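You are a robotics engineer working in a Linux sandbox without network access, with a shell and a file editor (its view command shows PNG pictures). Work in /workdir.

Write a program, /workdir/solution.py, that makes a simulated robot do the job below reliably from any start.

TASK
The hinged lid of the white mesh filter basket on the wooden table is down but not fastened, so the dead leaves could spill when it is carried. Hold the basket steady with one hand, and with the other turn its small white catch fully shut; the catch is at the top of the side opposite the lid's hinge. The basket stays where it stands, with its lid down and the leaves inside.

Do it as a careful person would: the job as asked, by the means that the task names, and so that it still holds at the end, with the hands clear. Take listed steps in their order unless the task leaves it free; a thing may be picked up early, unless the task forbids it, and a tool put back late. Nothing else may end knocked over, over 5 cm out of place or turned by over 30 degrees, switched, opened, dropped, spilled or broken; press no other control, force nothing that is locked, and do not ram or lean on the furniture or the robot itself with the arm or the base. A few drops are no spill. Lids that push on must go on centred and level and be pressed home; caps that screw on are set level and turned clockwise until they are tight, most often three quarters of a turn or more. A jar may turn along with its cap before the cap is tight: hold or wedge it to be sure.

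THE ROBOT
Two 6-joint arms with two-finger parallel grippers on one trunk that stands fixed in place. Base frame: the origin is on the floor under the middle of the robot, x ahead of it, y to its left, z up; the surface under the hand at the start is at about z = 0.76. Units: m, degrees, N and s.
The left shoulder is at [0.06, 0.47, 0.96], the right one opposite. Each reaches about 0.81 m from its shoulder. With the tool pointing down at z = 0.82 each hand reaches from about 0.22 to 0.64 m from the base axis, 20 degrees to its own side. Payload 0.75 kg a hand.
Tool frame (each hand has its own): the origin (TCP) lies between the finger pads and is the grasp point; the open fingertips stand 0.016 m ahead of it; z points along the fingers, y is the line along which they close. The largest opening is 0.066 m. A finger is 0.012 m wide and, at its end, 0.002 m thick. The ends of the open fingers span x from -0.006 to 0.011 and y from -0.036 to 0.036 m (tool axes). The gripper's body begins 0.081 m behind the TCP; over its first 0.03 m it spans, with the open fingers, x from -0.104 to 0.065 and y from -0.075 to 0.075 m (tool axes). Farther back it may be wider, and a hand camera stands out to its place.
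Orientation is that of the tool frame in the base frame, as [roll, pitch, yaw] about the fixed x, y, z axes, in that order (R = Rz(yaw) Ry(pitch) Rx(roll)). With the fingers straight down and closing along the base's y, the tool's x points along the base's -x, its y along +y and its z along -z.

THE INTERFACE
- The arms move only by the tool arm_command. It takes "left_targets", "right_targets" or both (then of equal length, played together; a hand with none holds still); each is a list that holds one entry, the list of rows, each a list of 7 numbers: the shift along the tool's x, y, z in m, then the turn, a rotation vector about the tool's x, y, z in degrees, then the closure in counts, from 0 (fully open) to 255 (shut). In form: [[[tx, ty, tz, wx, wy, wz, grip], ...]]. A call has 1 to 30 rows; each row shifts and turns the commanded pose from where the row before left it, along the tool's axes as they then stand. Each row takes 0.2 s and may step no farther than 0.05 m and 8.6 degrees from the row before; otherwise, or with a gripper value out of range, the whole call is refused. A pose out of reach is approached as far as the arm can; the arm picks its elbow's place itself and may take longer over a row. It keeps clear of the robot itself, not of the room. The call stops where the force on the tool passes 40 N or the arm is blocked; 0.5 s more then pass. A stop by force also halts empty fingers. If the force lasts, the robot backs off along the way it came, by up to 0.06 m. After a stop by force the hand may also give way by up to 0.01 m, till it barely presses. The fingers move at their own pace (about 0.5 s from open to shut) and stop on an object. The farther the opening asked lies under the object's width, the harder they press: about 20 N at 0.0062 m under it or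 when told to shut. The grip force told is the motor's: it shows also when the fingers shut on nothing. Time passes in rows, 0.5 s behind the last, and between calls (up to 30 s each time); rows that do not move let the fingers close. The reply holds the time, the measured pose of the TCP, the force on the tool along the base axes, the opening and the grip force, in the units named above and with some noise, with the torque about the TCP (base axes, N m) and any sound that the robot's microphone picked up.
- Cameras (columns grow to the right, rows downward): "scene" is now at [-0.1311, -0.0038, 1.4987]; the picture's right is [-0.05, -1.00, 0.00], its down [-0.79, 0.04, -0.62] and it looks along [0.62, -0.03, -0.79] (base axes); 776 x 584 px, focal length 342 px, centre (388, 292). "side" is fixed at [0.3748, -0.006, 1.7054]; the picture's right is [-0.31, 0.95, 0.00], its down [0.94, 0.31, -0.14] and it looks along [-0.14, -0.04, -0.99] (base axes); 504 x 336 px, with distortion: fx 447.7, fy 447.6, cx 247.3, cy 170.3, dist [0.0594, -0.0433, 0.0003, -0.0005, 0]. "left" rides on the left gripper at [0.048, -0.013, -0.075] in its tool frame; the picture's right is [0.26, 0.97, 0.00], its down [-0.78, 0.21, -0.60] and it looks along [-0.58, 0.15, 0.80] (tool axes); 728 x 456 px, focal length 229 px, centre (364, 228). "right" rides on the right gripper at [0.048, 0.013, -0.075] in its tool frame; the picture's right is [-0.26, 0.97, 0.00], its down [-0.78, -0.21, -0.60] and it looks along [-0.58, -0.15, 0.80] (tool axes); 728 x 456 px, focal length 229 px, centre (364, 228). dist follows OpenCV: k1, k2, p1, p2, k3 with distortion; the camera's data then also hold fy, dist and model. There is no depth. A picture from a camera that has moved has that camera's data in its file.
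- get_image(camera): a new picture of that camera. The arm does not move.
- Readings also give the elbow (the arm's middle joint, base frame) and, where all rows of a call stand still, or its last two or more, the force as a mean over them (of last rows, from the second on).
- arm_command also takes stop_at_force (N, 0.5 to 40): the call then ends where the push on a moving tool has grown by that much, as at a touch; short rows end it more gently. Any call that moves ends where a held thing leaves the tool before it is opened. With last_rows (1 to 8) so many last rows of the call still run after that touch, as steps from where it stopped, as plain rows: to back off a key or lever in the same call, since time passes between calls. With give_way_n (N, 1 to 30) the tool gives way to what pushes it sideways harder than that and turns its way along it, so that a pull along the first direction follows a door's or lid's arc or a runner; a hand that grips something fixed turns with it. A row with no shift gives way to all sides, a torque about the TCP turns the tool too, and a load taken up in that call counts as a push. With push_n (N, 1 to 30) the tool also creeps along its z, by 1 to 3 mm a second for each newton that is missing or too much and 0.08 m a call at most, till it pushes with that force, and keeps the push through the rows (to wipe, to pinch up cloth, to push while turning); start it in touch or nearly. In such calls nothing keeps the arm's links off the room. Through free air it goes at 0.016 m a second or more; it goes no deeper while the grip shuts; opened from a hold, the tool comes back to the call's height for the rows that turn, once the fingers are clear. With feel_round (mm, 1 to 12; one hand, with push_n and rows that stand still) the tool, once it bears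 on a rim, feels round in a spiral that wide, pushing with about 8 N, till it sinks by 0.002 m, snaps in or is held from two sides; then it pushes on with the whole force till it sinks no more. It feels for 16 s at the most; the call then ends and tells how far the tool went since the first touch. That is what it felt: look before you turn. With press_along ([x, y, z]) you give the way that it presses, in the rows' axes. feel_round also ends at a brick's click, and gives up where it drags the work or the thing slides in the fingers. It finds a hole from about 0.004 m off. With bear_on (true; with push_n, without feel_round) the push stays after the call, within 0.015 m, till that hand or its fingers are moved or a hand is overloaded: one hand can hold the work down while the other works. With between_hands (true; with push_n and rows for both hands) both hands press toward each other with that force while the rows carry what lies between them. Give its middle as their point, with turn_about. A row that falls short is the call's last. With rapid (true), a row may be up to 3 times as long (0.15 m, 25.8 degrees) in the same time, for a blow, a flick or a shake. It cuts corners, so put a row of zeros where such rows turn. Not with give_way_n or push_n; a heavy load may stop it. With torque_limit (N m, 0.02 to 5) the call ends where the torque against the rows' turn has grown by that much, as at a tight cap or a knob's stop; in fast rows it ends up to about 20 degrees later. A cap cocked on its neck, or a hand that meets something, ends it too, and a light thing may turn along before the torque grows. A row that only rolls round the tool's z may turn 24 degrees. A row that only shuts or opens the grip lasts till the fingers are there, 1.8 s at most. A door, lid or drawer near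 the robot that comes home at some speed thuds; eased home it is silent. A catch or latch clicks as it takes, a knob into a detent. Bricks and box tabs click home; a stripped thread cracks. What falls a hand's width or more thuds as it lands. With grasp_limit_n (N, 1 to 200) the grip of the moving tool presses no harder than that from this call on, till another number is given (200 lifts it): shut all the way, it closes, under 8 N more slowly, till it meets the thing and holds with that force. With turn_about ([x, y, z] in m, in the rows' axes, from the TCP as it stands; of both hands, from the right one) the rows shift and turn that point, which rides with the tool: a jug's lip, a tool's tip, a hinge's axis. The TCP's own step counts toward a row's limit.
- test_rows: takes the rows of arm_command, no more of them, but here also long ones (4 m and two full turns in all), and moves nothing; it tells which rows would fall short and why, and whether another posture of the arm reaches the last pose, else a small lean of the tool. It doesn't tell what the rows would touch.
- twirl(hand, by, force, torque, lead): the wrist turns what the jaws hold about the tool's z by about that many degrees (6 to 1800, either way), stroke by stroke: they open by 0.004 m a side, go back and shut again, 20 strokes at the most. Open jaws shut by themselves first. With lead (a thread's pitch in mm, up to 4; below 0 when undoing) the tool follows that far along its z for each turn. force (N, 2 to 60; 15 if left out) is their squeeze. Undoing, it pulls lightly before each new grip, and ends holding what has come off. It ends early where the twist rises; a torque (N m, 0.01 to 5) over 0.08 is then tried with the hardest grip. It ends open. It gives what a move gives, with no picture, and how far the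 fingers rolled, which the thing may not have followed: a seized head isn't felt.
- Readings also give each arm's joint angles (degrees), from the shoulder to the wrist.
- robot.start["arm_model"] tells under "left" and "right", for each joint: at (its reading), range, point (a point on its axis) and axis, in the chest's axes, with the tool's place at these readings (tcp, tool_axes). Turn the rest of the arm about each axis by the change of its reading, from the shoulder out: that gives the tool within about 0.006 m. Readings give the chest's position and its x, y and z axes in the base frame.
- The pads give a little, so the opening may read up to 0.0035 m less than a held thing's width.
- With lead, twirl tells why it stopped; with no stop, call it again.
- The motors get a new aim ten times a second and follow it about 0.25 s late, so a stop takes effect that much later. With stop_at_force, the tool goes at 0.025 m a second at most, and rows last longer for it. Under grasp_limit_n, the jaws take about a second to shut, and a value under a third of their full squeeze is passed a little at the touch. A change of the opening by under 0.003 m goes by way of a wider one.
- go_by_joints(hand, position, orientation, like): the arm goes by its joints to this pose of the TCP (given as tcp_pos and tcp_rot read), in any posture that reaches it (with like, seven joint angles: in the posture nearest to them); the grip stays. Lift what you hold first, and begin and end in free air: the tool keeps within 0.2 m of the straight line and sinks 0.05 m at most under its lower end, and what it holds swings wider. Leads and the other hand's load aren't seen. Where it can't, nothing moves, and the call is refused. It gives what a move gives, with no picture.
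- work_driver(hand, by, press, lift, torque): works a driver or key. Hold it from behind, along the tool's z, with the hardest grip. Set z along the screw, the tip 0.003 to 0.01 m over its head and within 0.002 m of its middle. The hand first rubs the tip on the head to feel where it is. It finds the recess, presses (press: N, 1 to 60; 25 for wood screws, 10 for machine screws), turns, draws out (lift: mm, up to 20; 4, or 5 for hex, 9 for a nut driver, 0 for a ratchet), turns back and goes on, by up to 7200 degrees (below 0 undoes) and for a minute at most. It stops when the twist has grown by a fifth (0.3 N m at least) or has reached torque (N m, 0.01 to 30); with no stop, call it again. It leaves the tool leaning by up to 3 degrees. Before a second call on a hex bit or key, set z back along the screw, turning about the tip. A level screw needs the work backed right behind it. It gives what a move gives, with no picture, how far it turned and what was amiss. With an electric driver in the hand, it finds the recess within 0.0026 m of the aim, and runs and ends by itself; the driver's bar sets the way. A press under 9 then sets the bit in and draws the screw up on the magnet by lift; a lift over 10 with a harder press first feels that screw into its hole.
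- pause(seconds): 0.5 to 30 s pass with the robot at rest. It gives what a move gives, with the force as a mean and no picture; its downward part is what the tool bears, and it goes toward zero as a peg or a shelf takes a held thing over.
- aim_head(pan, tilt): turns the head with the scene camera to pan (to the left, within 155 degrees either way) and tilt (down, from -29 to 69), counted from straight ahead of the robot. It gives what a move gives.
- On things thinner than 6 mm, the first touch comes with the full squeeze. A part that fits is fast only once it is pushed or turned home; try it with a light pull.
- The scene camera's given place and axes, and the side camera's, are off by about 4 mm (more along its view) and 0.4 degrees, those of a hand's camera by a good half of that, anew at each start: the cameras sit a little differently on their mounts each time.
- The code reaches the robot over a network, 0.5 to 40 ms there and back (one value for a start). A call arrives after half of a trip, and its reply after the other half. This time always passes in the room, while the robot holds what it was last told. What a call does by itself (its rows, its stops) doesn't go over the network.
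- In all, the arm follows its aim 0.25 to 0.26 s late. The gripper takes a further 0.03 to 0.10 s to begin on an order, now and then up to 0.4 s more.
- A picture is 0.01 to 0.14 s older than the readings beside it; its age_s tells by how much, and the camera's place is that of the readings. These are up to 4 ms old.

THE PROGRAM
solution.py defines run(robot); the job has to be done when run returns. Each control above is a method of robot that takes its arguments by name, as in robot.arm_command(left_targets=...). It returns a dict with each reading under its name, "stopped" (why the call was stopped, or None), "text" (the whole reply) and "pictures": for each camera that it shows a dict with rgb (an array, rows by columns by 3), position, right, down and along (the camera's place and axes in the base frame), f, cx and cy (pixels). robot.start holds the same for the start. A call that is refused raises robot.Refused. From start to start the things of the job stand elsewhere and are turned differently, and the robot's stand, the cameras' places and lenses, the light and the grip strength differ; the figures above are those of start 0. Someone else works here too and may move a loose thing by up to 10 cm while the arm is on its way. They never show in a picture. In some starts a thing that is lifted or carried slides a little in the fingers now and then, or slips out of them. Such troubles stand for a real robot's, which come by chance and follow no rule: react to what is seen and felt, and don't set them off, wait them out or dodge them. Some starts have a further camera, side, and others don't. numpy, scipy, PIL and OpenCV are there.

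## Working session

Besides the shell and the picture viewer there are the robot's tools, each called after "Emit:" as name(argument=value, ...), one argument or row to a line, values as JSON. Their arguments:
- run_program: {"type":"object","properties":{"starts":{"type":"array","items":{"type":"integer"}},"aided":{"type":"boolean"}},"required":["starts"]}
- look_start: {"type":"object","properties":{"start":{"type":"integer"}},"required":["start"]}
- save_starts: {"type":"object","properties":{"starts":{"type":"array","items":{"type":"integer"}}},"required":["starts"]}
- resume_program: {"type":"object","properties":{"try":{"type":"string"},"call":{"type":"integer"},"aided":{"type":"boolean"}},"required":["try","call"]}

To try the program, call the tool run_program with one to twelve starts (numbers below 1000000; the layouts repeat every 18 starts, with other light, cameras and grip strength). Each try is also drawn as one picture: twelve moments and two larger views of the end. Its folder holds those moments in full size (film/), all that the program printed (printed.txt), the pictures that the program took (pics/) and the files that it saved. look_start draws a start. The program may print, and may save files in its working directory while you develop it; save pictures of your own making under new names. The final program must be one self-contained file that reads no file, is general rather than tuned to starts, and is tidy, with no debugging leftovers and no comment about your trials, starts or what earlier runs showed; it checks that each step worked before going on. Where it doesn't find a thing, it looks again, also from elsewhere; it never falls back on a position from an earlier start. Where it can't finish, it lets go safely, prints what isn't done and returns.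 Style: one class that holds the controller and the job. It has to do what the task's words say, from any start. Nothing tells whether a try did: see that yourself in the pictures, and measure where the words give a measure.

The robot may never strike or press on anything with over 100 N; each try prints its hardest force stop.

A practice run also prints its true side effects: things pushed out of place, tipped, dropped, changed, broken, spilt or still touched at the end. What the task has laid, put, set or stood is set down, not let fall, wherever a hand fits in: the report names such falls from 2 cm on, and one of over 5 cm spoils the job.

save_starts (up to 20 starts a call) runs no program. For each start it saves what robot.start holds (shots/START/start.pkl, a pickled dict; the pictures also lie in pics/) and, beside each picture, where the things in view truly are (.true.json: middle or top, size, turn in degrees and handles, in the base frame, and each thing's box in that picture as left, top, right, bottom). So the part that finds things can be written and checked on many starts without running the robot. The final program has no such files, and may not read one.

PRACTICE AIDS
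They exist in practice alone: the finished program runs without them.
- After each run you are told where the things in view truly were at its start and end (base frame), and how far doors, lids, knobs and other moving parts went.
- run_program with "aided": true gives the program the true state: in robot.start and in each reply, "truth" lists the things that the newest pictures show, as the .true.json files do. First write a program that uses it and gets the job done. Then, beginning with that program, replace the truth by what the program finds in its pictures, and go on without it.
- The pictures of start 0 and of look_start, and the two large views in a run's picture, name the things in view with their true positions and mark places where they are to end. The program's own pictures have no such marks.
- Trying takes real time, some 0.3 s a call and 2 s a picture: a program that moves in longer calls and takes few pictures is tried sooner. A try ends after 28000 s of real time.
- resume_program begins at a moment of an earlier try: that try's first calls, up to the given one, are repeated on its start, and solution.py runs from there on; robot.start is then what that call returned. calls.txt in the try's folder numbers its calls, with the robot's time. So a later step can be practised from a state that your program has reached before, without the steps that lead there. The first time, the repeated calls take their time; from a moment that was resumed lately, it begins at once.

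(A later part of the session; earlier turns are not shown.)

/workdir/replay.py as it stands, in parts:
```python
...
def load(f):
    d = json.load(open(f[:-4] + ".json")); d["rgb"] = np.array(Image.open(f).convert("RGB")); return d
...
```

Emit:
run_program(
  starts=[18009,18010,18011,18012,18013,18014,18015,18016,18017,36016,54016],
)

```text
start 18009: the program ran to its end; ended at 107 s after 71 calls; force stops 0; side effects: none; picture: runs/037_start18009/film.png
truly, at the start (base frame, m): filter basket middle [0.422, 0.043, 0.839], turned -102.0 degrees; filter basket catch middle [0.413, -0.042, 0.921], turned to 0.0 degrees (shut 90.0, open 0.0); filter basket lid middle [0.424, 0.044, 0.91], turned to -0.0 degrees (shut 0.0, open 120.0); dead leaf middle [0.348, 0.017, 0.771], turned -117.0 degrees; dead leaf middle [0.381, 0.01, 0.771], turned -90.0 degrees; dead leaf middle [0.47, 0.003, 0.771], turned -152.0 degrees; dead leaf middle [0.364, 0.083, 0.771], turned -82.0 degrees; dead leaf middle [0.398, 0.073, 0.771], turned -112.0 degrees; dead leaf middle [0.463, 0.069, 0.771], turned -62.0 degrees; large o-ring middle [0.41, 0.43, 0.762], turned 90.0 degrees
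truly, at the end (base frame, m): filter basket middle [0.422, 0.042, 0.839], turned -102.0 degrees; filter basket catch middle [0.41, -0.039, 0.921], turned to 90.0 degrees (shut 90.0, open 0.0); filter basket lid middle [0.425, 0.043, 0.91], turned to -0.0 degrees (shut 0.0, open 120.0); spray bottle trigger middle [0.452, 0.586, 0.985], turned to -0.0 degrees (shut 0.0, open 20.0); large o-ring middle [0.41, 0.43, 0.762], turned 90.0 degrees; dead leaf middle [0.365, 0.083, 0.771], turned -82.0 degrees; dead leaf middle [0.398, 0.072, 0.771], turned -112.0 degrees; small o-ring middle [0.47, 0.51, 0.762], turned 90.0 degrees; spray bottle middle [0.44, 0.62, 0.895], turned 110.0 degrees; dead leaf middle [0.464, 0.068, 0.771], turned -62.0 degrees; dead leaf middle [0.348, 0.017, 0.771], turned -117.0 degrees; dead leaf middle [0.381, 0.009, 0.771], turned -90.0 degrees; control box middle [0.64, 0.45, 0.843], turned 90.0 degrees; rear right guide roller middle [0.637, -0.367, 0.788], turned to -0.0 degrees (shut 0.0, open 360.0)
truly, parts that move: filter basket catch turns from 90 (shut) to 0 (open) degrees: 0 at the start, 0 to 90 on the way, 90 at the end; filter basket lid turns from 0 (shut) to 120 (open) degrees: -0 at the start, -0 to -0 on the way, -0 at the end; spray bottle trigger turns from 0 (shut) to 20 (open) degrees: -0 at the start, -0 to -0 on the way, -0 at the end; rear right guide roller turns from 0 (shut) to 360 (open) degrees: -0 at the start, -0 to -0 on the way, -0 at the end
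The catch is shut and the basket stands 1 mm from where it was found.

start 18010: the program ran to its end; ended at 105 s after 75 calls; force stops 0; side effects: none; picture: runs/037_start18010/film.png
truly, at the start (base frame, m): filter basket middle [0.421, -0.043, 0.839], turned -90.0 degrees; filter basket catch middle [0.431, -0.127, 0.921], turned to 0.0 degrees (shut 90.0, open 0.0); filter basket lid middle [0.423, -0.042, 0.91], turned to -0.0 degrees (shut 0.0, open 120.0); dead leaf middle [0.391, -0.019, 0.771], turned -100.0 degrees; dead leaf middle [0.354, -0.084, 0.771], turned -105.0 degrees; dead leaf middle [0.388, -0.084, 0.771], turned -78.0 degrees; dead leaf middle [0.476, -0.071, 0.771], turned -140.0 degrees
truly, at the end (base frame, m): filter basket middle [0.422, -0.044, 0.839], turned -90.0 degrees; filter basket catch middle [0.428, -0.125, 0.921], turned to 89.2 degrees (shut 90.0, open 0.0); filter basket lid middle [0.424, -0.042, 0.91], turned to -0.0 degrees (shut 0.0, open 120.0); large o-ring middle [0.41, 0.48, 0.762], turned 90.0 degrees; dead leaf middle [0.389, -0.084, 0.771], turned -78.0 degrees; dead leaf middle [0.477, -0.072, 0.771], turned -140.0 degrees; dead leaf middle [0.392, -0.02, 0.771], turned -100.0 degrees; rear right guide roller middle [0.637, -0.317, 0.788], turned to -0.0 degrees (shut 0.0, open 360.0); small o-ring middle [0.47, 0.56, 0.762], turned 90.0 degrees; dead leaf middle [0.457, -0.009, 0.771], turned -50.0 degrees
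truly, parts that move: filter basket catch turns from 90 (shut) to 0 (open) degrees: 0 at the start, 0 to 90 on the way, 89.2 at the end; filter basket lid turns from 0 (shut) to 120 (open) degrees: -0 at the start, -0 to -0 on the way, -0 at the end; rear right guide roller turns from 0 (shut) to 360 (open) degrees: -0 at the start, -0 to -0 on the way, -0 at the end; rear right wheel turns from 0 (shut) to 360 (open) degrees: -0 at the start, -0 to -0 on the way, -0 at the end; right hood latch turns from 90 (shut) to 0 (open) degrees: 0 at the start, 0 to 0 on the way, 0 at the end
The catch is shut and the basket stands 1 mm from where it was found.

start 18011: the program ran to its end; ended at 112 s after 74 calls; force stops 0; side effects: none; picture: runs/037_start18011/film.png
truly, at the start (base frame, m): filter basket middle [0.439, -0.068, 0.839], turned -176.0 degrees; filter basket catch middle [0.356, -0.084, 0.921], turned to 0.0 degrees (shut 90.0, open 0.0); filter basket lid middle [0.441, -0.07, 0.91], turned to -0.0 degrees (shut 0.0, open 120.0); dead leaf middle [0.461, -0.001, 0.771], turned -155.0 degrees; dead leaf middle [0.461, -0.036, 0.771], turned 175.0 degrees; dead leaf middle [0.415, -0.125, 0.771], turned 134.0 degrees; dead leaf middle [0.476, -0.1, 0.771], turned -136.0 degrees; right hood latch middle [0.7, -0.286, 1.106], turned to 0.0 degrees (shut 90.0, open 0.0); rear right guide roller middle [0.587, -0.217, 0.788], turned to -0.0 degrees (shut 0.0, open 360.0); cleaner hood middle [0.66, -0.395, 0.998], turned to 80.0 degrees (shut 0.0, open 100.0); rear right wheel middle [0.672, -0.216, 0.835], turned to -0.0 degrees (shut 0.0, open 360.0)
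truly, at the end (base frame, m): filter basket middle [0.441, -0.067, 0.839], turned -175.0 degrees; filter basket catch middle [0.36, -0.08, 0.921], turned to 90.0 degrees (shut 90.0, open 0.0); filter basket lid middle [0.442, -0.069, 0.91], turned to -0.0 degrees (shut 0.0, open 120.0); dead leaf middle [0.417, -0.125, 0.771], turned 135.0 degrees; cleaner hood middle [0.66, -0.395, 0.998], turned to 80.0 degrees (shut 0.0, open 100.0); dead leaf middle [0.478, -0.099, 0.771], turned -135.0 degrees; right hood latch middle [0.7, -0.286, 1.106], turned to 0.0 degrees (shut 90.0, open 0.0); rear right guide roller middle [0.587, -0.217, 0.788], turned to -0.0 degrees (shut 0.0, open 360.0); large o-ring middle [0.36, 0.58, 0.762], turned 90.0 degrees; dead leaf middle [0.395, -0.004, 0.771], turned 170.0 degrees; dead leaf middle [0.463, -0.035, 0.771], turned 175.0 degrees; rear right wheel middle [0.672, -0.216, 0.835], turned to -0.0 degrees (shut 0.0, open 360.0); dead leaf middle [0.463, 0.0, 0.771], turned -155.0 degrees
truly, parts that move: filter basket catch turns from 90 (shut) to 0 (open) degrees: 0 at the start, 0 to 90 on the way, 90 at the end; filter basket lid turns from 0 (shut) to 120 (open) degrees: -0 at the start, -0 to -0 on the way, -0 at the end; right hood latch turns from 90 (shut) to 0 (open) degrees: 0 at the start, 0 to 0 on the way, 0 at the end; rear right guide roller turns from 0 (shut) to 360 (open) degrees: -0 at the start, -0 to -0 on the way, -0 at the end; cleaner hood turns from 0 (shut) to 100 (open) degrees: 80 at the start, 80 to 80 on the way, 80 at the end; rear right wheel turns from 0 (shut) to 360 (open) degrees: -0 at the start, -0 to -0 on the way, -0 at the end; front right wheel turns from 0 (shut) to 360 (open) degrees: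 -0 at the start, -0 to -0 on the way, -0 at the end
The catch is shut and the basket stands 2 mm from where it was found.

start 18012: the program ran to its end; ended at 96 s after 70 calls; force stops 0; side effects: none; picture: runs/037_start18012/film.png
truly, at the start (base frame, m): filter basket middle [0.47, -0.04, 0.839], turned -135.0 degrees; filter basket catch middle [0.417, -0.106, 0.921], turned to 0.0 degrees (shut 90.0, open 0.0); filter basket lid middle [0.472, -0.041, 0.91], turned to -0.0 degrees (shut 0.0, open 120.0); dead leaf middle [0.394, -0.022, 0.771], turned -150.0 degrees; dead leaf middle [0.443, 0.025, 0.771], turned -115.0 degrees; dead leaf middle [0.418, -0.046, 0.771], turned -123.0 degrees; dead leaf middle [0.466, -0.002, 0.771], turned -145.0 degrees; dead leaf middle [0.489, -0.099, 0.771], turned 175.0 degrees; dead leaf middle [0.519, -0.04, 0.771], turned -95.0 degrees
truly, at the end (base frame, m): filter basket middle [0.469, -0.038, 0.839], turned -135.0 degrees; filter basket catch middle [0.415, -0.1, 0.921], turned to 90.0 degrees (shut 90.0, open 0.0); spray bottle trigger middle [0.453, 0.586, 0.985], turned to -0.0 degrees (shut 0.0, open 20.0); filter basket lid middle [0.471, -0.039, 0.91], turned to -0.0 degrees (shut 0.0, open 120.0); large o-ring middle [0.41, 0.43, 0.762], turned 90.0 degrees; dead leaf middle [0.487, -0.098, 0.771], turned 175.0 degrees; small o-ring middle [0.47, 0.51, 0.762], turned 90.0 degrees; dead leaf middle [0.417, -0.044, 0.771], turned -123.0 degrees; spray bottle middle [0.44, 0.62, 0.895], turned 110.0 degrees; dead leaf middle [0.393, -0.02, 0.771], turned -150.0 degrees; dead leaf middle [0.442, 0.027, 0.771], turned -115.0 degrees; control box middle [0.64, 0.45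, 0.843], turned 90.0 degrees; rear right guide roller middle [0.637, -0.367, 0.788], turned to -0.0 degrees (shut 0.0, open 360.0)
truly, parts that move: filter basket catch turns from 90 (shut) to 0 (open) degrees: 0 at the start, 0 to 90 on the way, 90 at the end; filter basket lid turns from 0 (shut) to 120 (open) degrees: -0 at the start, -0 to -0 on the way, -0 at the end; rear right guide roller turns from 0 (shut) to 360 (open) degrees: -0 at the start, -0 to -0 on the way, -0 at the end; spray bottle trigger turns from 0 (shut) to 20 (open) degrees: -0 at the start, -0 to -0 on the way, -0 at the end; power switch turns from -14 (shut) to 14 (open) degrees: -14 at the start, -14 to -14 on the way, -14 at the end; rear right wheel turns from 0 (shut) to 360 (open) degrees: -0 at the start, -0 to -0 on the way, -0 at the end
The catch is shut and the basket stands 2 mm from where it was found.

start 18013: the program ran to its end; ended at 136 s after 94 calls; force stops 0; side effects: none; picture: runs/037_start18013/film.png
truly, at the start (base frame, m): filter basket middle [0.471, -0.142, 0.839], turned 84.0 degrees; filter basket catch middle [0.471, -0.057, 0.921], turned to 0.0 degrees (shut 90.0, open 0.0); filter basket lid middle [0.469, -0.143, 0.91], turned to -0.0 degrees (shut 0.0, open 120.0); dead leaf middle [0.419, -0.108, 0.771], turned 34.0 degrees; dead leaf middle [0.433, -0.173, 0.771], turned 124.0 degrees; dead leaf middle [0.508, -0.105, 0.771], turned 96.0 degrees; dead leaf middle [0.542, -0.109, 0.771], turned 69.0 degrees; dead leaf middle [0.498, -0.169, 0.771], turned 74.0 degrees; dead leaf middle [0.533, -0.176, 0.771], turned 104.0 degrees
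truly, at the end (base frame, m): filter basket middle [0.47, -0.143, 0.839], turned 83.0 degrees; filter basket catch middle [0.474, -0.061, 0.921], turned to 90.0 degrees (shut 90.0, open 0.0); filter basket lid middle [0.468, -0.144, 0.91], turned to -0.0 degrees (shut 0.0, open 120.0); dead leaf middle [0.432, -0.173, 0.771], turned 124.0 degrees; large o-ring middle [0.36, 0.48, 0.762], turned 90.0 degrees; dead leaf middle [0.419, -0.108, 0.771], turned 34.0 degrees; dead leaf middle [0.498, -0.17, 0.771], turned 74.0 degrees; dead leaf middle [0.532, -0.177, 0.771], turned 104.0 degrees; rear right guide roller middle [0.587, -0.317, 0.788], turned to -0.0 degrees (shut 0.0, open 360.0); right hood latch middle [0.7, -0.386, 1.106], turned to 0.0 degrees (shut 90.0, open 0.0); dead leaf middle [0.508, -0.106, 0.771], turned 96.0 degrees; cleaner hood middle [0.66, -0.495, 0.998], turned to 80.0 degrees (shut 0.0, open 100.0); small o-ring middle [0.42, 0.56, 0.762], turned 90.0 degrees; control box middle [0.59, 0.5, 0.843], turned 90.0 degrees; dead leaf middle [0.542, -0.109, 0.771], turned 69.0 degrees; power switch middle [0.649, 0.422, 0.841], turned to -14.0 degrees (shut -14.0, open 14.0)
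truly, parts that move: filter basket catch turns from 90 (shut) to 0 (open) degrees: 0 at the start, 0 to 90 on the way, 90 at the end; filter basket lid turns from 0 (shut) to 120 (open) degrees: -0 at the start, -0 to -0 on the way, -0 at the end; rear right guide roller turns from 0 (shut) to 360 (open) degrees: -0 at the start, -0 to -0 on the way, -0 at the end; right hood latch turns from 90 (shut) to 0 (open) degrees: 0 at the start, 0 to 0 on the way, 0 at the end; cleaner hood turns from 0 (shut) to 100 (open) degrees: 80 at the start, 80 to 80 on the way, 80 at the end; rear right wheel turns from 0 (shut) to 360 (open) degrees: -0 at the start, -0 to -0 on the way, -0 at the end; power switch turns from -14 (shut) to 14 (open) degrees: -14 at the start, -14 to -14 on the way, -14 at the end; front right wheel turns from 0 (shut) to 360 (open) degrees: -0 at the start, -0 to -0 on the way, -0 at the end
The catch is shut and the basket stands 1 mm from where it was found.

start 18014: the program ran to its end; ended at 107 s after 74 calls; force stops 0; side effects: none; picture: runs/037_start18014/film.png
truly, at the start (base frame, m): filter basket middle [0.429, 0.12, 0.839], turned -119.0 degrees; filter basket catch middle [0.396, 0.042, 0.921], turned to 0.0 degrees (shut 90.0, open 0.0); filter basket lid middle [0.431, 0.12, 0.91], turned to -0.0 degrees (shut 0.0, open 120.0); dead leaf middle [0.385, 0.176, 0.771], turned -99.0 degrees; dead leaf middle [0.35, 0.117, 0.771], turned -134.0 degrees; dead leaf middle [0.38, 0.101, 0.771], turned -107.0 degrees; dead leaf middle [0.414, 0.156, 0.771], turned -129.0 degrees; dead leaf middle [0.463, 0.068, 0.771], turned -169.0 degrees; dead leaf middle [0.476, 0.133, 0.771], turned -79.0 degrees
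truly, at the end (base frame, m): filter basket middle [0.428, 0.123, 0.839], turned -118.0 degrees; filter basket catch middle [0.395, 0.048, 0.921], turned to 90.0 degrees (shut 90.0, open 0.0); filter basket lid middle [0.431, 0.123, 0.91], turned to -0.0 degrees (shut 0.0, open 120.0); dead leaf middle [0.384, 0.177, 0.771], turned -98.0 degrees; dead leaf middle [0.413, 0.159, 0.771], turned -128.0 degrees; dead leaf middle [0.35, 0.118, 0.771], turned -133.0 degrees; dead leaf middle [0.38, 0.102, 0.771], turned -106.0 degrees; large o-ring middle [0.41, 0.48, 0.762], turned 90.0 degrees; spray bottle trigger middle [0.453, 0.636, 0.985], turned to -0.0 degrees (shut 0.0, open 20.0); dead leaf middle [0.475, 0.137, 0.771], turned -78.0 degrees; dead leaf middle [0.464, 0.072, 0.771], turned -168.0 degrees; rear right guide roller middle [0.637, -0.317, 0.788], turned to -0.0 degrees (shut 0.0, open 360.0); small o-ring middle [0.47, 0.56, 0.762], turned 90.0 degrees
truly, parts that move: filter basket catch turns from 90 (shut) to 0 (open) degrees: 0 at the start, 0 to 90 on the way, 90 at the end; filter basket lid turns from 0 (shut) to 120 (open) degrees: -0 at the start, -0 to -0 on the way, -0 at the end; spray bottle trigger turns from 0 (shut) to 20 (open) degrees: -0 at the start, -0 to -0 on the way, -0 at the end; rear right guide roller turns from 0 (shut) to 360 (open) degrees: -0 at the start, -0 to -0 on the way, -0 at the end; power switch turns from -14 (shut) to 14 (open) degrees: -14 at the start, -14 to -14 on the way, -14 at the end
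The catch is shut and the basket stands 3 mm from where it was found.

start 18015: the program ran to its end; ended at 126 s after 89 calls; force stops 0; side effects: none; picture: runs/037_start18015/film.png
truly, at the start (base frame, m): filter basket middle [0.484, -0.004, 0.839], turned -33.0 degrees; filter basket catch middle [0.56, -0.043, 0.921], turned to 0.0 degrees (shut 90.0, open 0.0); filter basket lid middle [0.484, -0.002, 0.91], turned to -0.0 degrees (shut 0.0, open 120.0); dead leaf middle [0.482, -0.083, 0.771], turned -48.0 degrees; dead leaf middle [0.426, -0.044, 0.771], turned -13.0 degrees; dead leaf middle [0.5, -0.054, 0.771], turned -21.0 degrees; dead leaf middle [0.447, -0.016, 0.771], turned -43.0 degrees; rear right guide roller middle [0.587, -0.217, 0.788], turned to -0.0 degrees (shut 0.0, open 360.0); dead leaf middle [0.475, 0.044, 0.771], turned 7.0 degrees; right hood latch middle [0.7, -0.286, 1.106], turned to 0.0 degrees (shut 90.0, open 0.0); cleaner hood middle [0.66, -0.395, 0.998], turned to 80.0 degrees (shut 0.0, open 100.0); rear right wheel middle [0.672, -0.216, 0.835], turned to -0.0 degrees (shut 0.0, open 360.0); dead leaf middle [0.538, 0.026, 0.771], turned -83.0 degrees; pool cleaner middle [0.738, -0.396, 0.845], turned 90.0 degrees
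truly, at the end (base frame, m): filter basket middle [0.484, -0.005, 0.839], turned -33.0 degrees; filter basket catch middle [0.556, -0.045, 0.921], turned to 90.0 degrees (shut 90.0, open 0.0); cleaner hood middle [0.66, -0.395, 0.998], turned to 80.0 degrees (shut 0.0, open 100.0); filter basket lid middle [0.484, -0.002, 0.91], turned to -0.0 degrees (shut 0.0, open 120.0); right hood latch middle [0.7, -0.286, 1.106], turned to 0.0 degrees (shut 90.0, open 0.0); dead leaf middle [0.482, -0.083, 0.771], turned -48.0 degrees; rear right guide roller middle [0.587, -0.217, 0.788], turned to -0.0 degrees (shut 0.0, open 360.0); dead leaf middle [0.426, -0.044, 0.771], turned -13.0 degrees; large o-ring middle [0.36, 0.58, 0.762], turned 90.0 degrees; dead leaf middle [0.5, -0.055, 0.771], turned -21.0 degrees; dead leaf middle [0.448, -0.016, 0.771], turned -43.0 degrees; dead leaf middle [0.475, 0.043, 0.771], turned 7.0 degrees; rear right wheel middle [0.672, -0.216, 0.835], turned to -0.0 degrees (shut 0.0, open 360.0)
truly, parts that move: filter basket catch turns from 90 (shut) to 0 (open) degrees: 0 at the start, 0 to 90 on the way, 90 at the end; filter basket lid turns from 0 (shut) to 120 (open) degrees: -0 at the start, -0 to -0 on the way, -0 at the end; rear right guide roller turns from 0 (shut) to 360 (open) degrees: -0 at the start, -0 to -0 on the way, -0 at the end; right hood latch turns from 90 (shut) to 0 (open) degrees: 0 at the start, 0 to 0 on the way, 0 at the end; cleaner hood turns from 0 (shut) to 100 (open) degrees: 80 at the start, 80 to 80 on the way, 80 at the end; rear right wheel turns from 0 (shut) to 360 (open) degrees: -0 at the start, -0 to -0 on the way, -0 at the end; front right wheel turns from 0 (shut) to 360 (open) degrees: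 -0 at the start, -0 to -0 on the way, -0 at the end; hood safety button slides from 0 (shut) to 3 (open) mm: -0 at the start, -0 to -0 on the way, -0 at the end
The catch is shut and the basket stands 0 mm from where it was found.

start 18016: the program ran to its end; ended at 130 s after 92 calls; force stops 0; side effects: none; picture: runs/037_start18016/film.png
truly, at the start (base frame, m): filter basket middle [0.546, 0.008, 0.839], turned -76.0 degrees; filter basket catch middle [0.574, -0.072, 0.921], turned to 0.0 degrees (shut 90.0, open 0.0); filter basket lid middle [0.547, 0.01, 0.91], turned to -0.0 degrees (shut 0.0, open 120.0); dead leaf middle [0.476, 0.019, 0.771], turned -56.0 degrees; dead leaf middle [0.49, -0.047, 0.771], turned -91.0 degrees; dead leaf middle [0.511, 0.024, 0.771], turned -86.0 degrees; dead leaf middle [0.523, -0.039, 0.771], turned -64.0 degrees; rear right guide roller middle [0.587, -0.217, 0.788], turned to -0.0 degrees (shut 0.0, open 360.0); dead leaf middle [0.572, 0.049, 0.771], turned -36.0 degrees; rear right wheel middle [0.672, -0.216, 0.835], turned to -0.0 degrees (shut 0.0, open 360.0); right hood latch middle [0.7, -0.286, 1.106], turned to 0.0 degrees (shut 90.0, open 0.0); dead leaf middle [0.606, -0.007, 0.771], turned -126.0 degrees; cleaner hood middle [0.66, -0.395, 0.998], turned to 80.0 degrees (shut 0.0, open 100.0)
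truly, at the end (base frame, m): filter basket middle [0.546, 0.009, 0.839], turned -76.0 degrees; filter basket catch middle [0.572, -0.068, 0.921], turned to 90.0 degrees (shut 90.0, open 0.0); cleaner hood middle [0.66, -0.395, 0.998], turned to 80.0 degrees (shut 0.0, open 100.0); right hood latch middle [0.7, -0.286, 1.106], turned to 0.0 degrees (shut 90.0, open 0.0); rear right guide roller middle [0.587, -0.217, 0.788], turned to -0.0 degrees (shut 0.0, open 360.0); filter basket lid middle [0.548, 0.011, 0.91], turned to -0.0 degrees (shut 0.0, open 120.0); large o-ring middle [0.36, 0.58, 0.762], turned 90.0 degrees; dead leaf middle [0.491, -0.047, 0.771], turned -91.0 degrees; rear right wheel middle [0.672, -0.216, 0.835], turned to -0.0 degrees (shut 0.0, open 360.0); dead leaf middle [0.476, 0.019, 0.771], turned -56.0 degrees
truly, parts that move: filter basket catch turns from 90 (shut) to 0 (open) degrees: 0 at the start, 0 to 90 on the way, 90 at the end; filter basket lid turns from 0 (shut) to 120 (open) degrees: -0 at the start, -0 to -0 on the way, -0 at the end; rear right guide roller turns from 0 (shut) to 360 (open) degrees: -0 at the start, -0 to -0 on the way, -0 at the end; rear right wheel turns from 0 (shut) to 360 (open) degrees: -0 at the start, -0 to -0 on the way, -0 at the end; right hood latch turns from 90 (shut) to 0 (open) degrees: 0 at the start, 0 to 0 on the way, 0 at the end; cleaner hood turns from 0 (shut) to 100 (open) degrees: 80 at the start, 80 to 80 on the way, 80 at the end; left hood latch turns from 90 (shut) to 0 (open) degrees: 0 at the start, 0 to 0 on the way, 0 at the end; front right wheel turns from 0 (shut) to 360 (open) degrees: -0 at the start, -0 to -0 on the way, -0 at the end
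The catch is shut and the basket stands 2 mm from where it was found.

start 18017: the program ran to its end; ended at 100 s after 69 calls; force stops 0; side effects: none; picture: runs/037_start18017/film.png
truly, at the start (base frame, m): filter basket middle [0.424, 0.043, 0.839], turned -140.0 degrees; filter basket catch middle [0.365, -0.019, 0.921], turned to 0.0 degrees (shut 90.0, open 0.0); filter basket lid middle [0.426, 0.042, 0.91], turned to -0.0 degrees (shut 0.0, open 120.0); dead leaf middle [0.371, 0.042, 0.771], turned -128.0 degrees; dead leaf middle [0.437, -0.018, 0.771], turned 170.0 degrees; dead leaf middle [0.403, 0.11, 0.771], turned -120.0 degrees; dead leaf middle [0.423, 0.081, 0.771], turned -150.0 degrees; dead leaf middle [0.473, 0.038, 0.771], turned -100.0 degrees
truly, at the end (base frame, m): filter basket middle [0.425, 0.042, 0.839], turned -140.0 degrees; filter basket catch middle [0.366, -0.015, 0.921], turned to 90.0 degrees (shut 90.0, open 0.0); filter basket lid middle [0.427, 0.041, 0.91], turned to -0.0 degrees (shut 0.0, open 120.0); dead leaf middle [0.404, 0.109, 0.771], turned -120.0 degrees; dead leaf middle [0.424, 0.081, 0.771], turned -150.0 degrees; dead leaf middle [0.372, 0.041, 0.771], turned -128.0 degrees; cleaner hood middle [0.71, -0.345, 0.998], turned to 80.0 degrees (shut 0.0, open 100.0); dead leaf middle [0.438, -0.019, 0.771], turned 170.0 degrees; dead leaf middle [0.473, 0.037, 0.771], turned -100.0 degrees
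truly, parts that move: filter basket catch turns from 90 (shut) to 0 (open) degrees: 0 at the start, 0 to 90 on the way, 90 at the end; filter basket lid turns from 0 (shut) to 120 (open) degrees: -0 at the start, -0 to -0 on the way, -0 at the end; cleaner hood turns from 0 (shut) to 100 (open) degrees: 80 at the start, 80 to 80 on the way, 80 at the end; rear right guide roller turns from 0 (shut) to 360 (open) degrees: -0 at the start, -0 to -0 on the way, -0 at the end; rear right wheel turns from 0 (shut) to 360 (open) degrees: -0 at the start, -0 to -0 on the way, -0 at the end; right hood latch turns from 90 (shut) to 0 (open) degrees: 0 at the start, 0 to 0 on the way, 0 at the end
The catch is shut and the basket stands 1 mm from where it was found.

start 36016: the program ran to its end; ended at 111 s after 75 calls; force stops 0; side effects: none; picture: runs/037_start36016/film.png
truly, at the start (base frame, m): filter basket middle [0.546, 0.008, 0.839], turned -76.0 degrees; filter basket catch middle [0.574, -0.072, 0.921], turned to 0.0 degrees (shut 90.0, open 0.0); filter basket lid middle [0.547, 0.01, 0.91], turned to -0.0 degrees (shut 0.0, open 120.0); dead leaf middle [0.476, 0.019, 0.771], turned -56.0 degrees; dead leaf middle [0.511, 0.024, 0.771], turned -86.0 degrees; dead leaf middle [0.49, -0.047, 0.771], turned -91.0 degrees; dead leaf middle [0.572, 0.049, 0.771], turned -36.0 degrees; dead leaf middle [0.523, -0.039, 0.771], turned -64.0 degrees; rear right guide roller middle [0.587, -0.217, 0.788], turned to -0.0 degrees (shut 0.0, open 360.0); right hood latch middle [0.7, -0.286, 1.106], turned to 0.0 degrees (shut 90.0, open 0.0); dead leaf middle [0.606, -0.007, 0.771], turned -126.0 degrees; cleaner hood middle [0.66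, -0.395, 0.998], turned to 80.0 degrees (shut 0.0, open 100.0); rear right wheel middle [0.672, -0.216, 0.835], turned to -0.0 degrees (shut 0.0, open 360.0)
truly, at the end (base frame, m): filter basket middle [0.545, 0.008, 0.839], turned -76.0 degrees; filter basket catch middle [0.57, -0.069, 0.921], turned to 90.0 degrees (shut 90.0, open 0.0); cleaner hood middle [0.66, -0.395, 0.998], turned to 80.0 degrees (shut 0.0, open 100.0); right hood latch middle [0.7, -0.286, 1.106], turned to 0.0 degrees (shut 90.0, open 0.0); rear right guide roller middle [0.587, -0.217, 0.788], turned to -0.0 degrees (shut 0.0, open 360.0); filter basket lid middle [0.547, 0.01, 0.91], turned to -0.0 degrees (shut 0.0, open 120.0); large o-ring middle [0.36, 0.58, 0.762], turned 90.0 degrees; dead leaf middle [0.49, -0.047, 0.771], turned -91.0 degrees; left hood latch middle [0.7, -0.506, 1.106], turned to 0.0 degrees (shut 90.0, open 0.0); rear right wheel middle [0.672, -0.216, 0.835], turned to -0.0 degrees (shut 0.0, open 360.0); dead leaf middle [0.475, 0.019, 0.771], turned -56.0 degrees
truly, parts that move: filter basket catch turns from 90 (shut) to 0 (open) degrees: 0 at the start, 0 to 90 on the way, 90 at the end; filter basket lid turns from 0 (shut) to 120 (open) degrees: -0 at the start, -0 to -0 on the way, -0 at the end; rear right guide roller turns from 0 (shut) to 360 (open) degrees: -0 at the start, -0 to -0 on the way, -0 at the end; right hood latch turns from 90 (shut) to 0 (open) degrees: 0 at the start, 0 to 0 on the way, 0 at the end; cleaner hood turns from 0 (shut) to 100 (open) degrees: 80 at the start, 80 to 80 on the way, 80 at the end; rear right wheel turns from 0 (shut) to 360 (open) degrees: -0 at the start, -0 to -0 on the way, -0 at the end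; left hood latch turns from 90 (shut) to 0 (open) degrees: 0 at the start, 0 to 0 on the way, 0 at the end; front right wheel turns from 0 (shut) to 360 (open) degrees: -0 at the start, -0 to -0 on the way, -0 at the end
The catch is shut and the basket stands 1 mm from where it was found.

start 54016: the program ran to its end; ended at 127 s after 86 calls; force stops 0; side effects: none; picture: runs/037_start54016/film.png
truly, at the start (base frame, m): filter basket middle [0.546, 0.008, 0.839], turned -76.0 degrees; filter basket catch middle [0.574, -0.072, 0.921], turned to 0.0 degrees (shut 90.0, open 0.0); filter basket lid middle [0.547, 0.01, 0.91], turned to -0.0 degrees (shut 0.0, open 120.0); dead leaf middle [0.476, 0.019, 0.771], turned -56.0 degrees; dead leaf middle [0.49, -0.047, 0.771], turned -91.0 degrees; dead leaf middle [0.511, 0.024, 0.771], turned -86.0 degrees; dead leaf middle [0.523, -0.039, 0.771], turned -64.0 degrees; dead leaf middle [0.572, 0.049, 0.771], turned -36.0 degrees; rear right guide roller middle [0.587, -0.217, 0.788], turned to -0.0 degrees (shut 0.0, open 360.0); dead leaf middle [0.606, -0.007, 0.771], turned -126.0 degrees; rear right wheel middle [0.672, -0.216, 0.835], turned to -0.0 degrees (shut 0.0, open 360.0); right hood latch middle [0.7, -0.286, 1.106], turned to 0.0 degrees (shut 90.0, open 0.0); cleaner hood middle [0.66, -0.395, 0.998], turned to 80.0 degrees (shut 0.0, open 100.0)
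truly, at the end (base frame, m): filter basket middle [0.548, 0.009, 0.839], turned -76.0 degrees; filter basket catch middle [0.573, -0.069, 0.921], turned to 90.0 degrees (shut 90.0, open 0.0); cleaner hood middle [0.66, -0.395, 0.998], turned to 80.0 degrees (shut 0.0, open 100.0); right hood latch middle [0.7, -0.286, 1.106], turned to 0.0 degrees (shut 90.0, open 0.0); rear right guide roller middle [0.587, -0.217, 0.788], turned to -0.0 degrees (shut 0.0, open 360.0); filter basket lid middle [0.549, 0.011, 0.91], turned to -0.0 degrees (shut 0.0, open 120.0); large o-ring middle [0.36, 0.58, 0.762], turned 90.0 degrees; dead leaf middle [0.492, -0.047, 0.771], turned -90.0 degrees; rear right wheel middle [0.672, -0.216, 0.835], turned to -0.0 degrees (shut 0.0, open 360.0); dead leaf middle [0.477, 0.019, 0.771], turned -55.0 degrees
truly, parts that move: filter basket catch turns from 90 (shut) to 0 (open) degrees: 0 at the start, 0 to 90 on the way, 90 at the end; filter basket lid turns from 0 (shut) to 120 (open) degrees: -0 at the start, -0 to -0 on the way, -0 at the end; rear right guide roller turns from 0 (shut) to 360 (open) degrees: -0 at the start, -0 to -0 on the way, -0 at the end; rear right wheel turns from 0 (shut) to 360 (open) degrees: -0 at the start, -0 to -0 on the way, -0 at the end; right hood latch turns from 90 (shut) to 0 (open) degrees: 0 at the start, 0 to 0 on the way, 0 at the end; cleaner hood turns from 0 (shut) to 100 (open) degrees: 80 at the start, 80 to 80 on the way, 80 at the end; left hood latch turns from 90 (shut) to 0 (open) degrees: 0 at the start, 0 to 0 on the way, 0 at the end; front right wheel turns from 0 (shut) to 360 (open) degrees: -0 at the start, -0 to -0 on the way, -0 at the end
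The catch is shut and the basket stands 3 mm from where it was found.
```

```bash
cd /workdir && cmp solution.py runs/037_start54016/solution.py && echo "solution.py = tested version"; python - <<'EOF'
import glob, json, numpy as np
for d in sorted(glob.glob("runs/03[67]_start*")):
    fs = [f for f in sorted(glob.glob(d + "/pics/*.json")) if f.endswith(("left.json", "right.json")) and "/000_" not in f]
    hand = fs[-1].split("_")[-1][:-5]
    z = np.array([json.load(open(f))["position"][2] for f in fs if hand in f.split("/")[-1]][1:]) * 1000
    low = z < z.min() + 28
    print(d[-5:], hand, "turns:", int((~low[:-1] & low[1:]).sum()), np.round(z - z.min()).astype(int), "setbacks:", open(d + "/printed.txt").read().count("Setback"))
EOF
grep -n "#" solution.py
```

```text
solution.py = tested version
18000 left turns: 1 [56 12 12  0  0 60] setbacks: 0
18001 left turns: 2 [59 18 18 17  4 55 15 11  1  0 55] setbacks: 0
18002 right turns: 1 [53 11 12  0 29] setbacks: 0
18003 left turns: 1 [54 14 13  1  0 52] setbacks: 0
18004 left turns: 1 [59 13  0 53] setbacks: 0
18005 right turns: 1 [54 13  0 53] setbacks: 0
18006 left turns: 1 [50 12  0 60] setbacks: 0
18007 right turns: 1 [50 13 12  1  0 32] setbacks: 0
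18008 right turns: 1 [49 13 16 12  3  0 39] setbacks: 0
18009 right turns: 1 [53 13  0 44] setbacks: 0
18010 right turns: 1 [59 12 13  0 55] setbacks: 0
18011 right turns: 1 [56 12 12  0 59] setbacks: 0
18012 right turns: 1 [56 13 12  0 45] setbacks: 0
18013 left turns: 2 [48 11  0 76 21  8 76] setbacks: 0
18014 right turns: 1 [52 13  0  0 26] setbacks: 0
18015 right turns: 1 [50 12 13  0  3  1 26] setbacks: 0
18016 right turns: 1 [49 12 15 13  0  1 53] setbacks: 0
18017 right turns: 1 [56 13  0 41] setbacks: 0
36016 right turns: 1 [51 14 11 12  0 47] setbacks: 0
54016 right turns: 1 [51 15 14  2  0 37] setbacks: 0
17:# The arms. Joints: waist, shoulder, elbow and the three of the wrist, in degrees.
21:# A joint rests beyond its command by its sag, give or take its friction. Second rows: the extra for a level upper arm.
25:# The gripper, in the tool's frame.
38:# The basket. A lid edge: its ends (white side to the left), its height and the stretches that are straight and free.
59:# Places on the side rims, each with its outward direction. A pinch there keeps the lid down, as the catch needs.
61:# The catch is a plate with a fin on it. A face: half its width, its two ends and its height.
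65:# How far from the lid's outline a hand's camera seeks its edges in each round of a fit, in pixels.
119:    # ------------------------------------------------------------------ the job
200:            # Leaning fingertips come off the plate as they roll, and have to be set down again.
209:        # The catch springs back from its stop unless the squeeze and the push are taken off first.
246:    # ------------------------------------------------------------------ choosing the grips
324:    # ------------------------------------------------------------------ moving the arms
416:                # The shoulder sticks too much for small steps, so waist, elbow and wrist take them.
438:    # ------------------------------------------------------------------ seeing
```

View /workdir/runs/036_start18001/film.png

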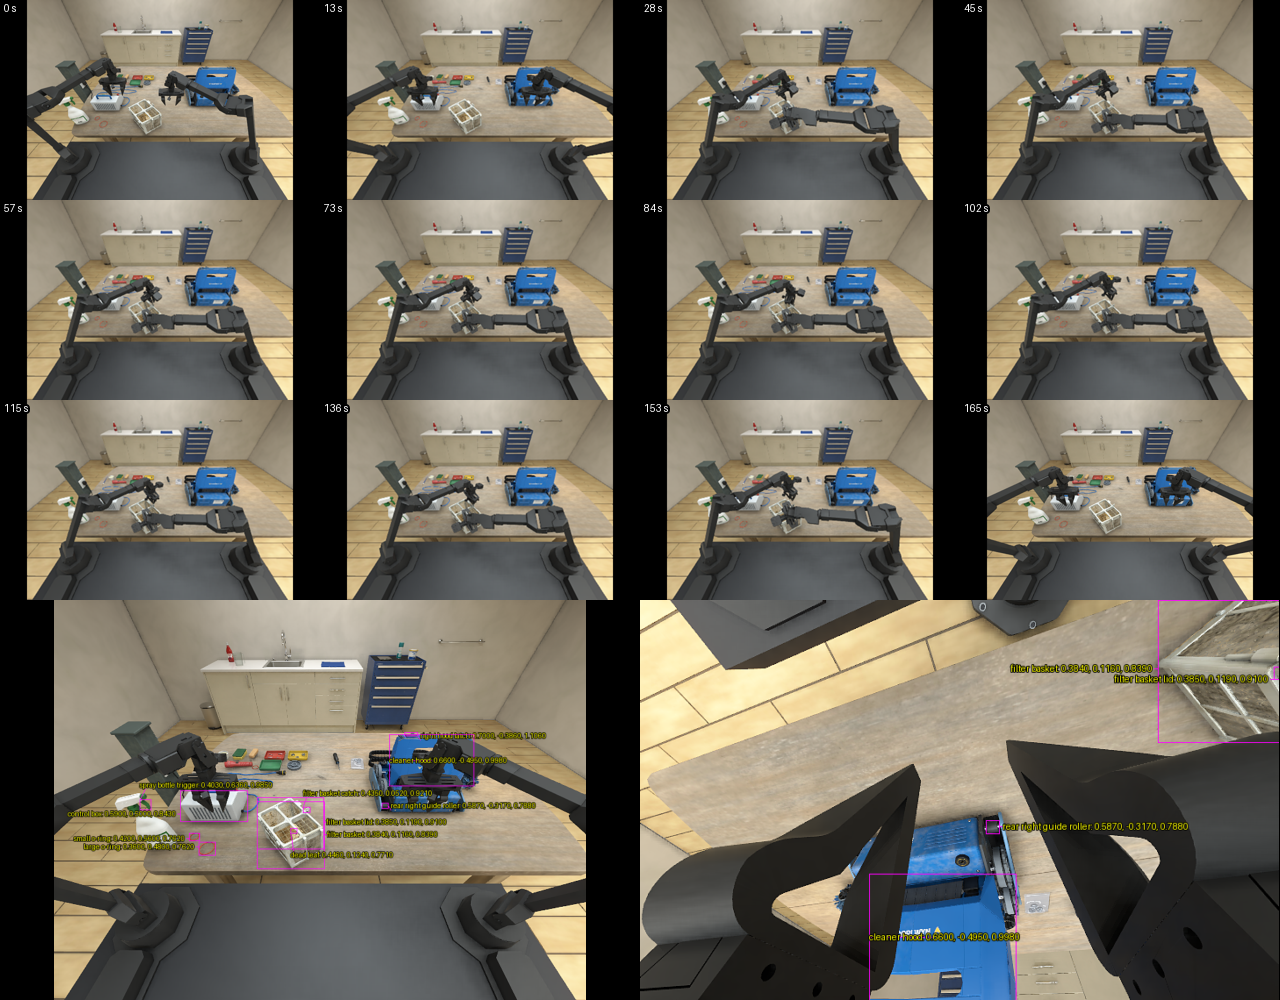

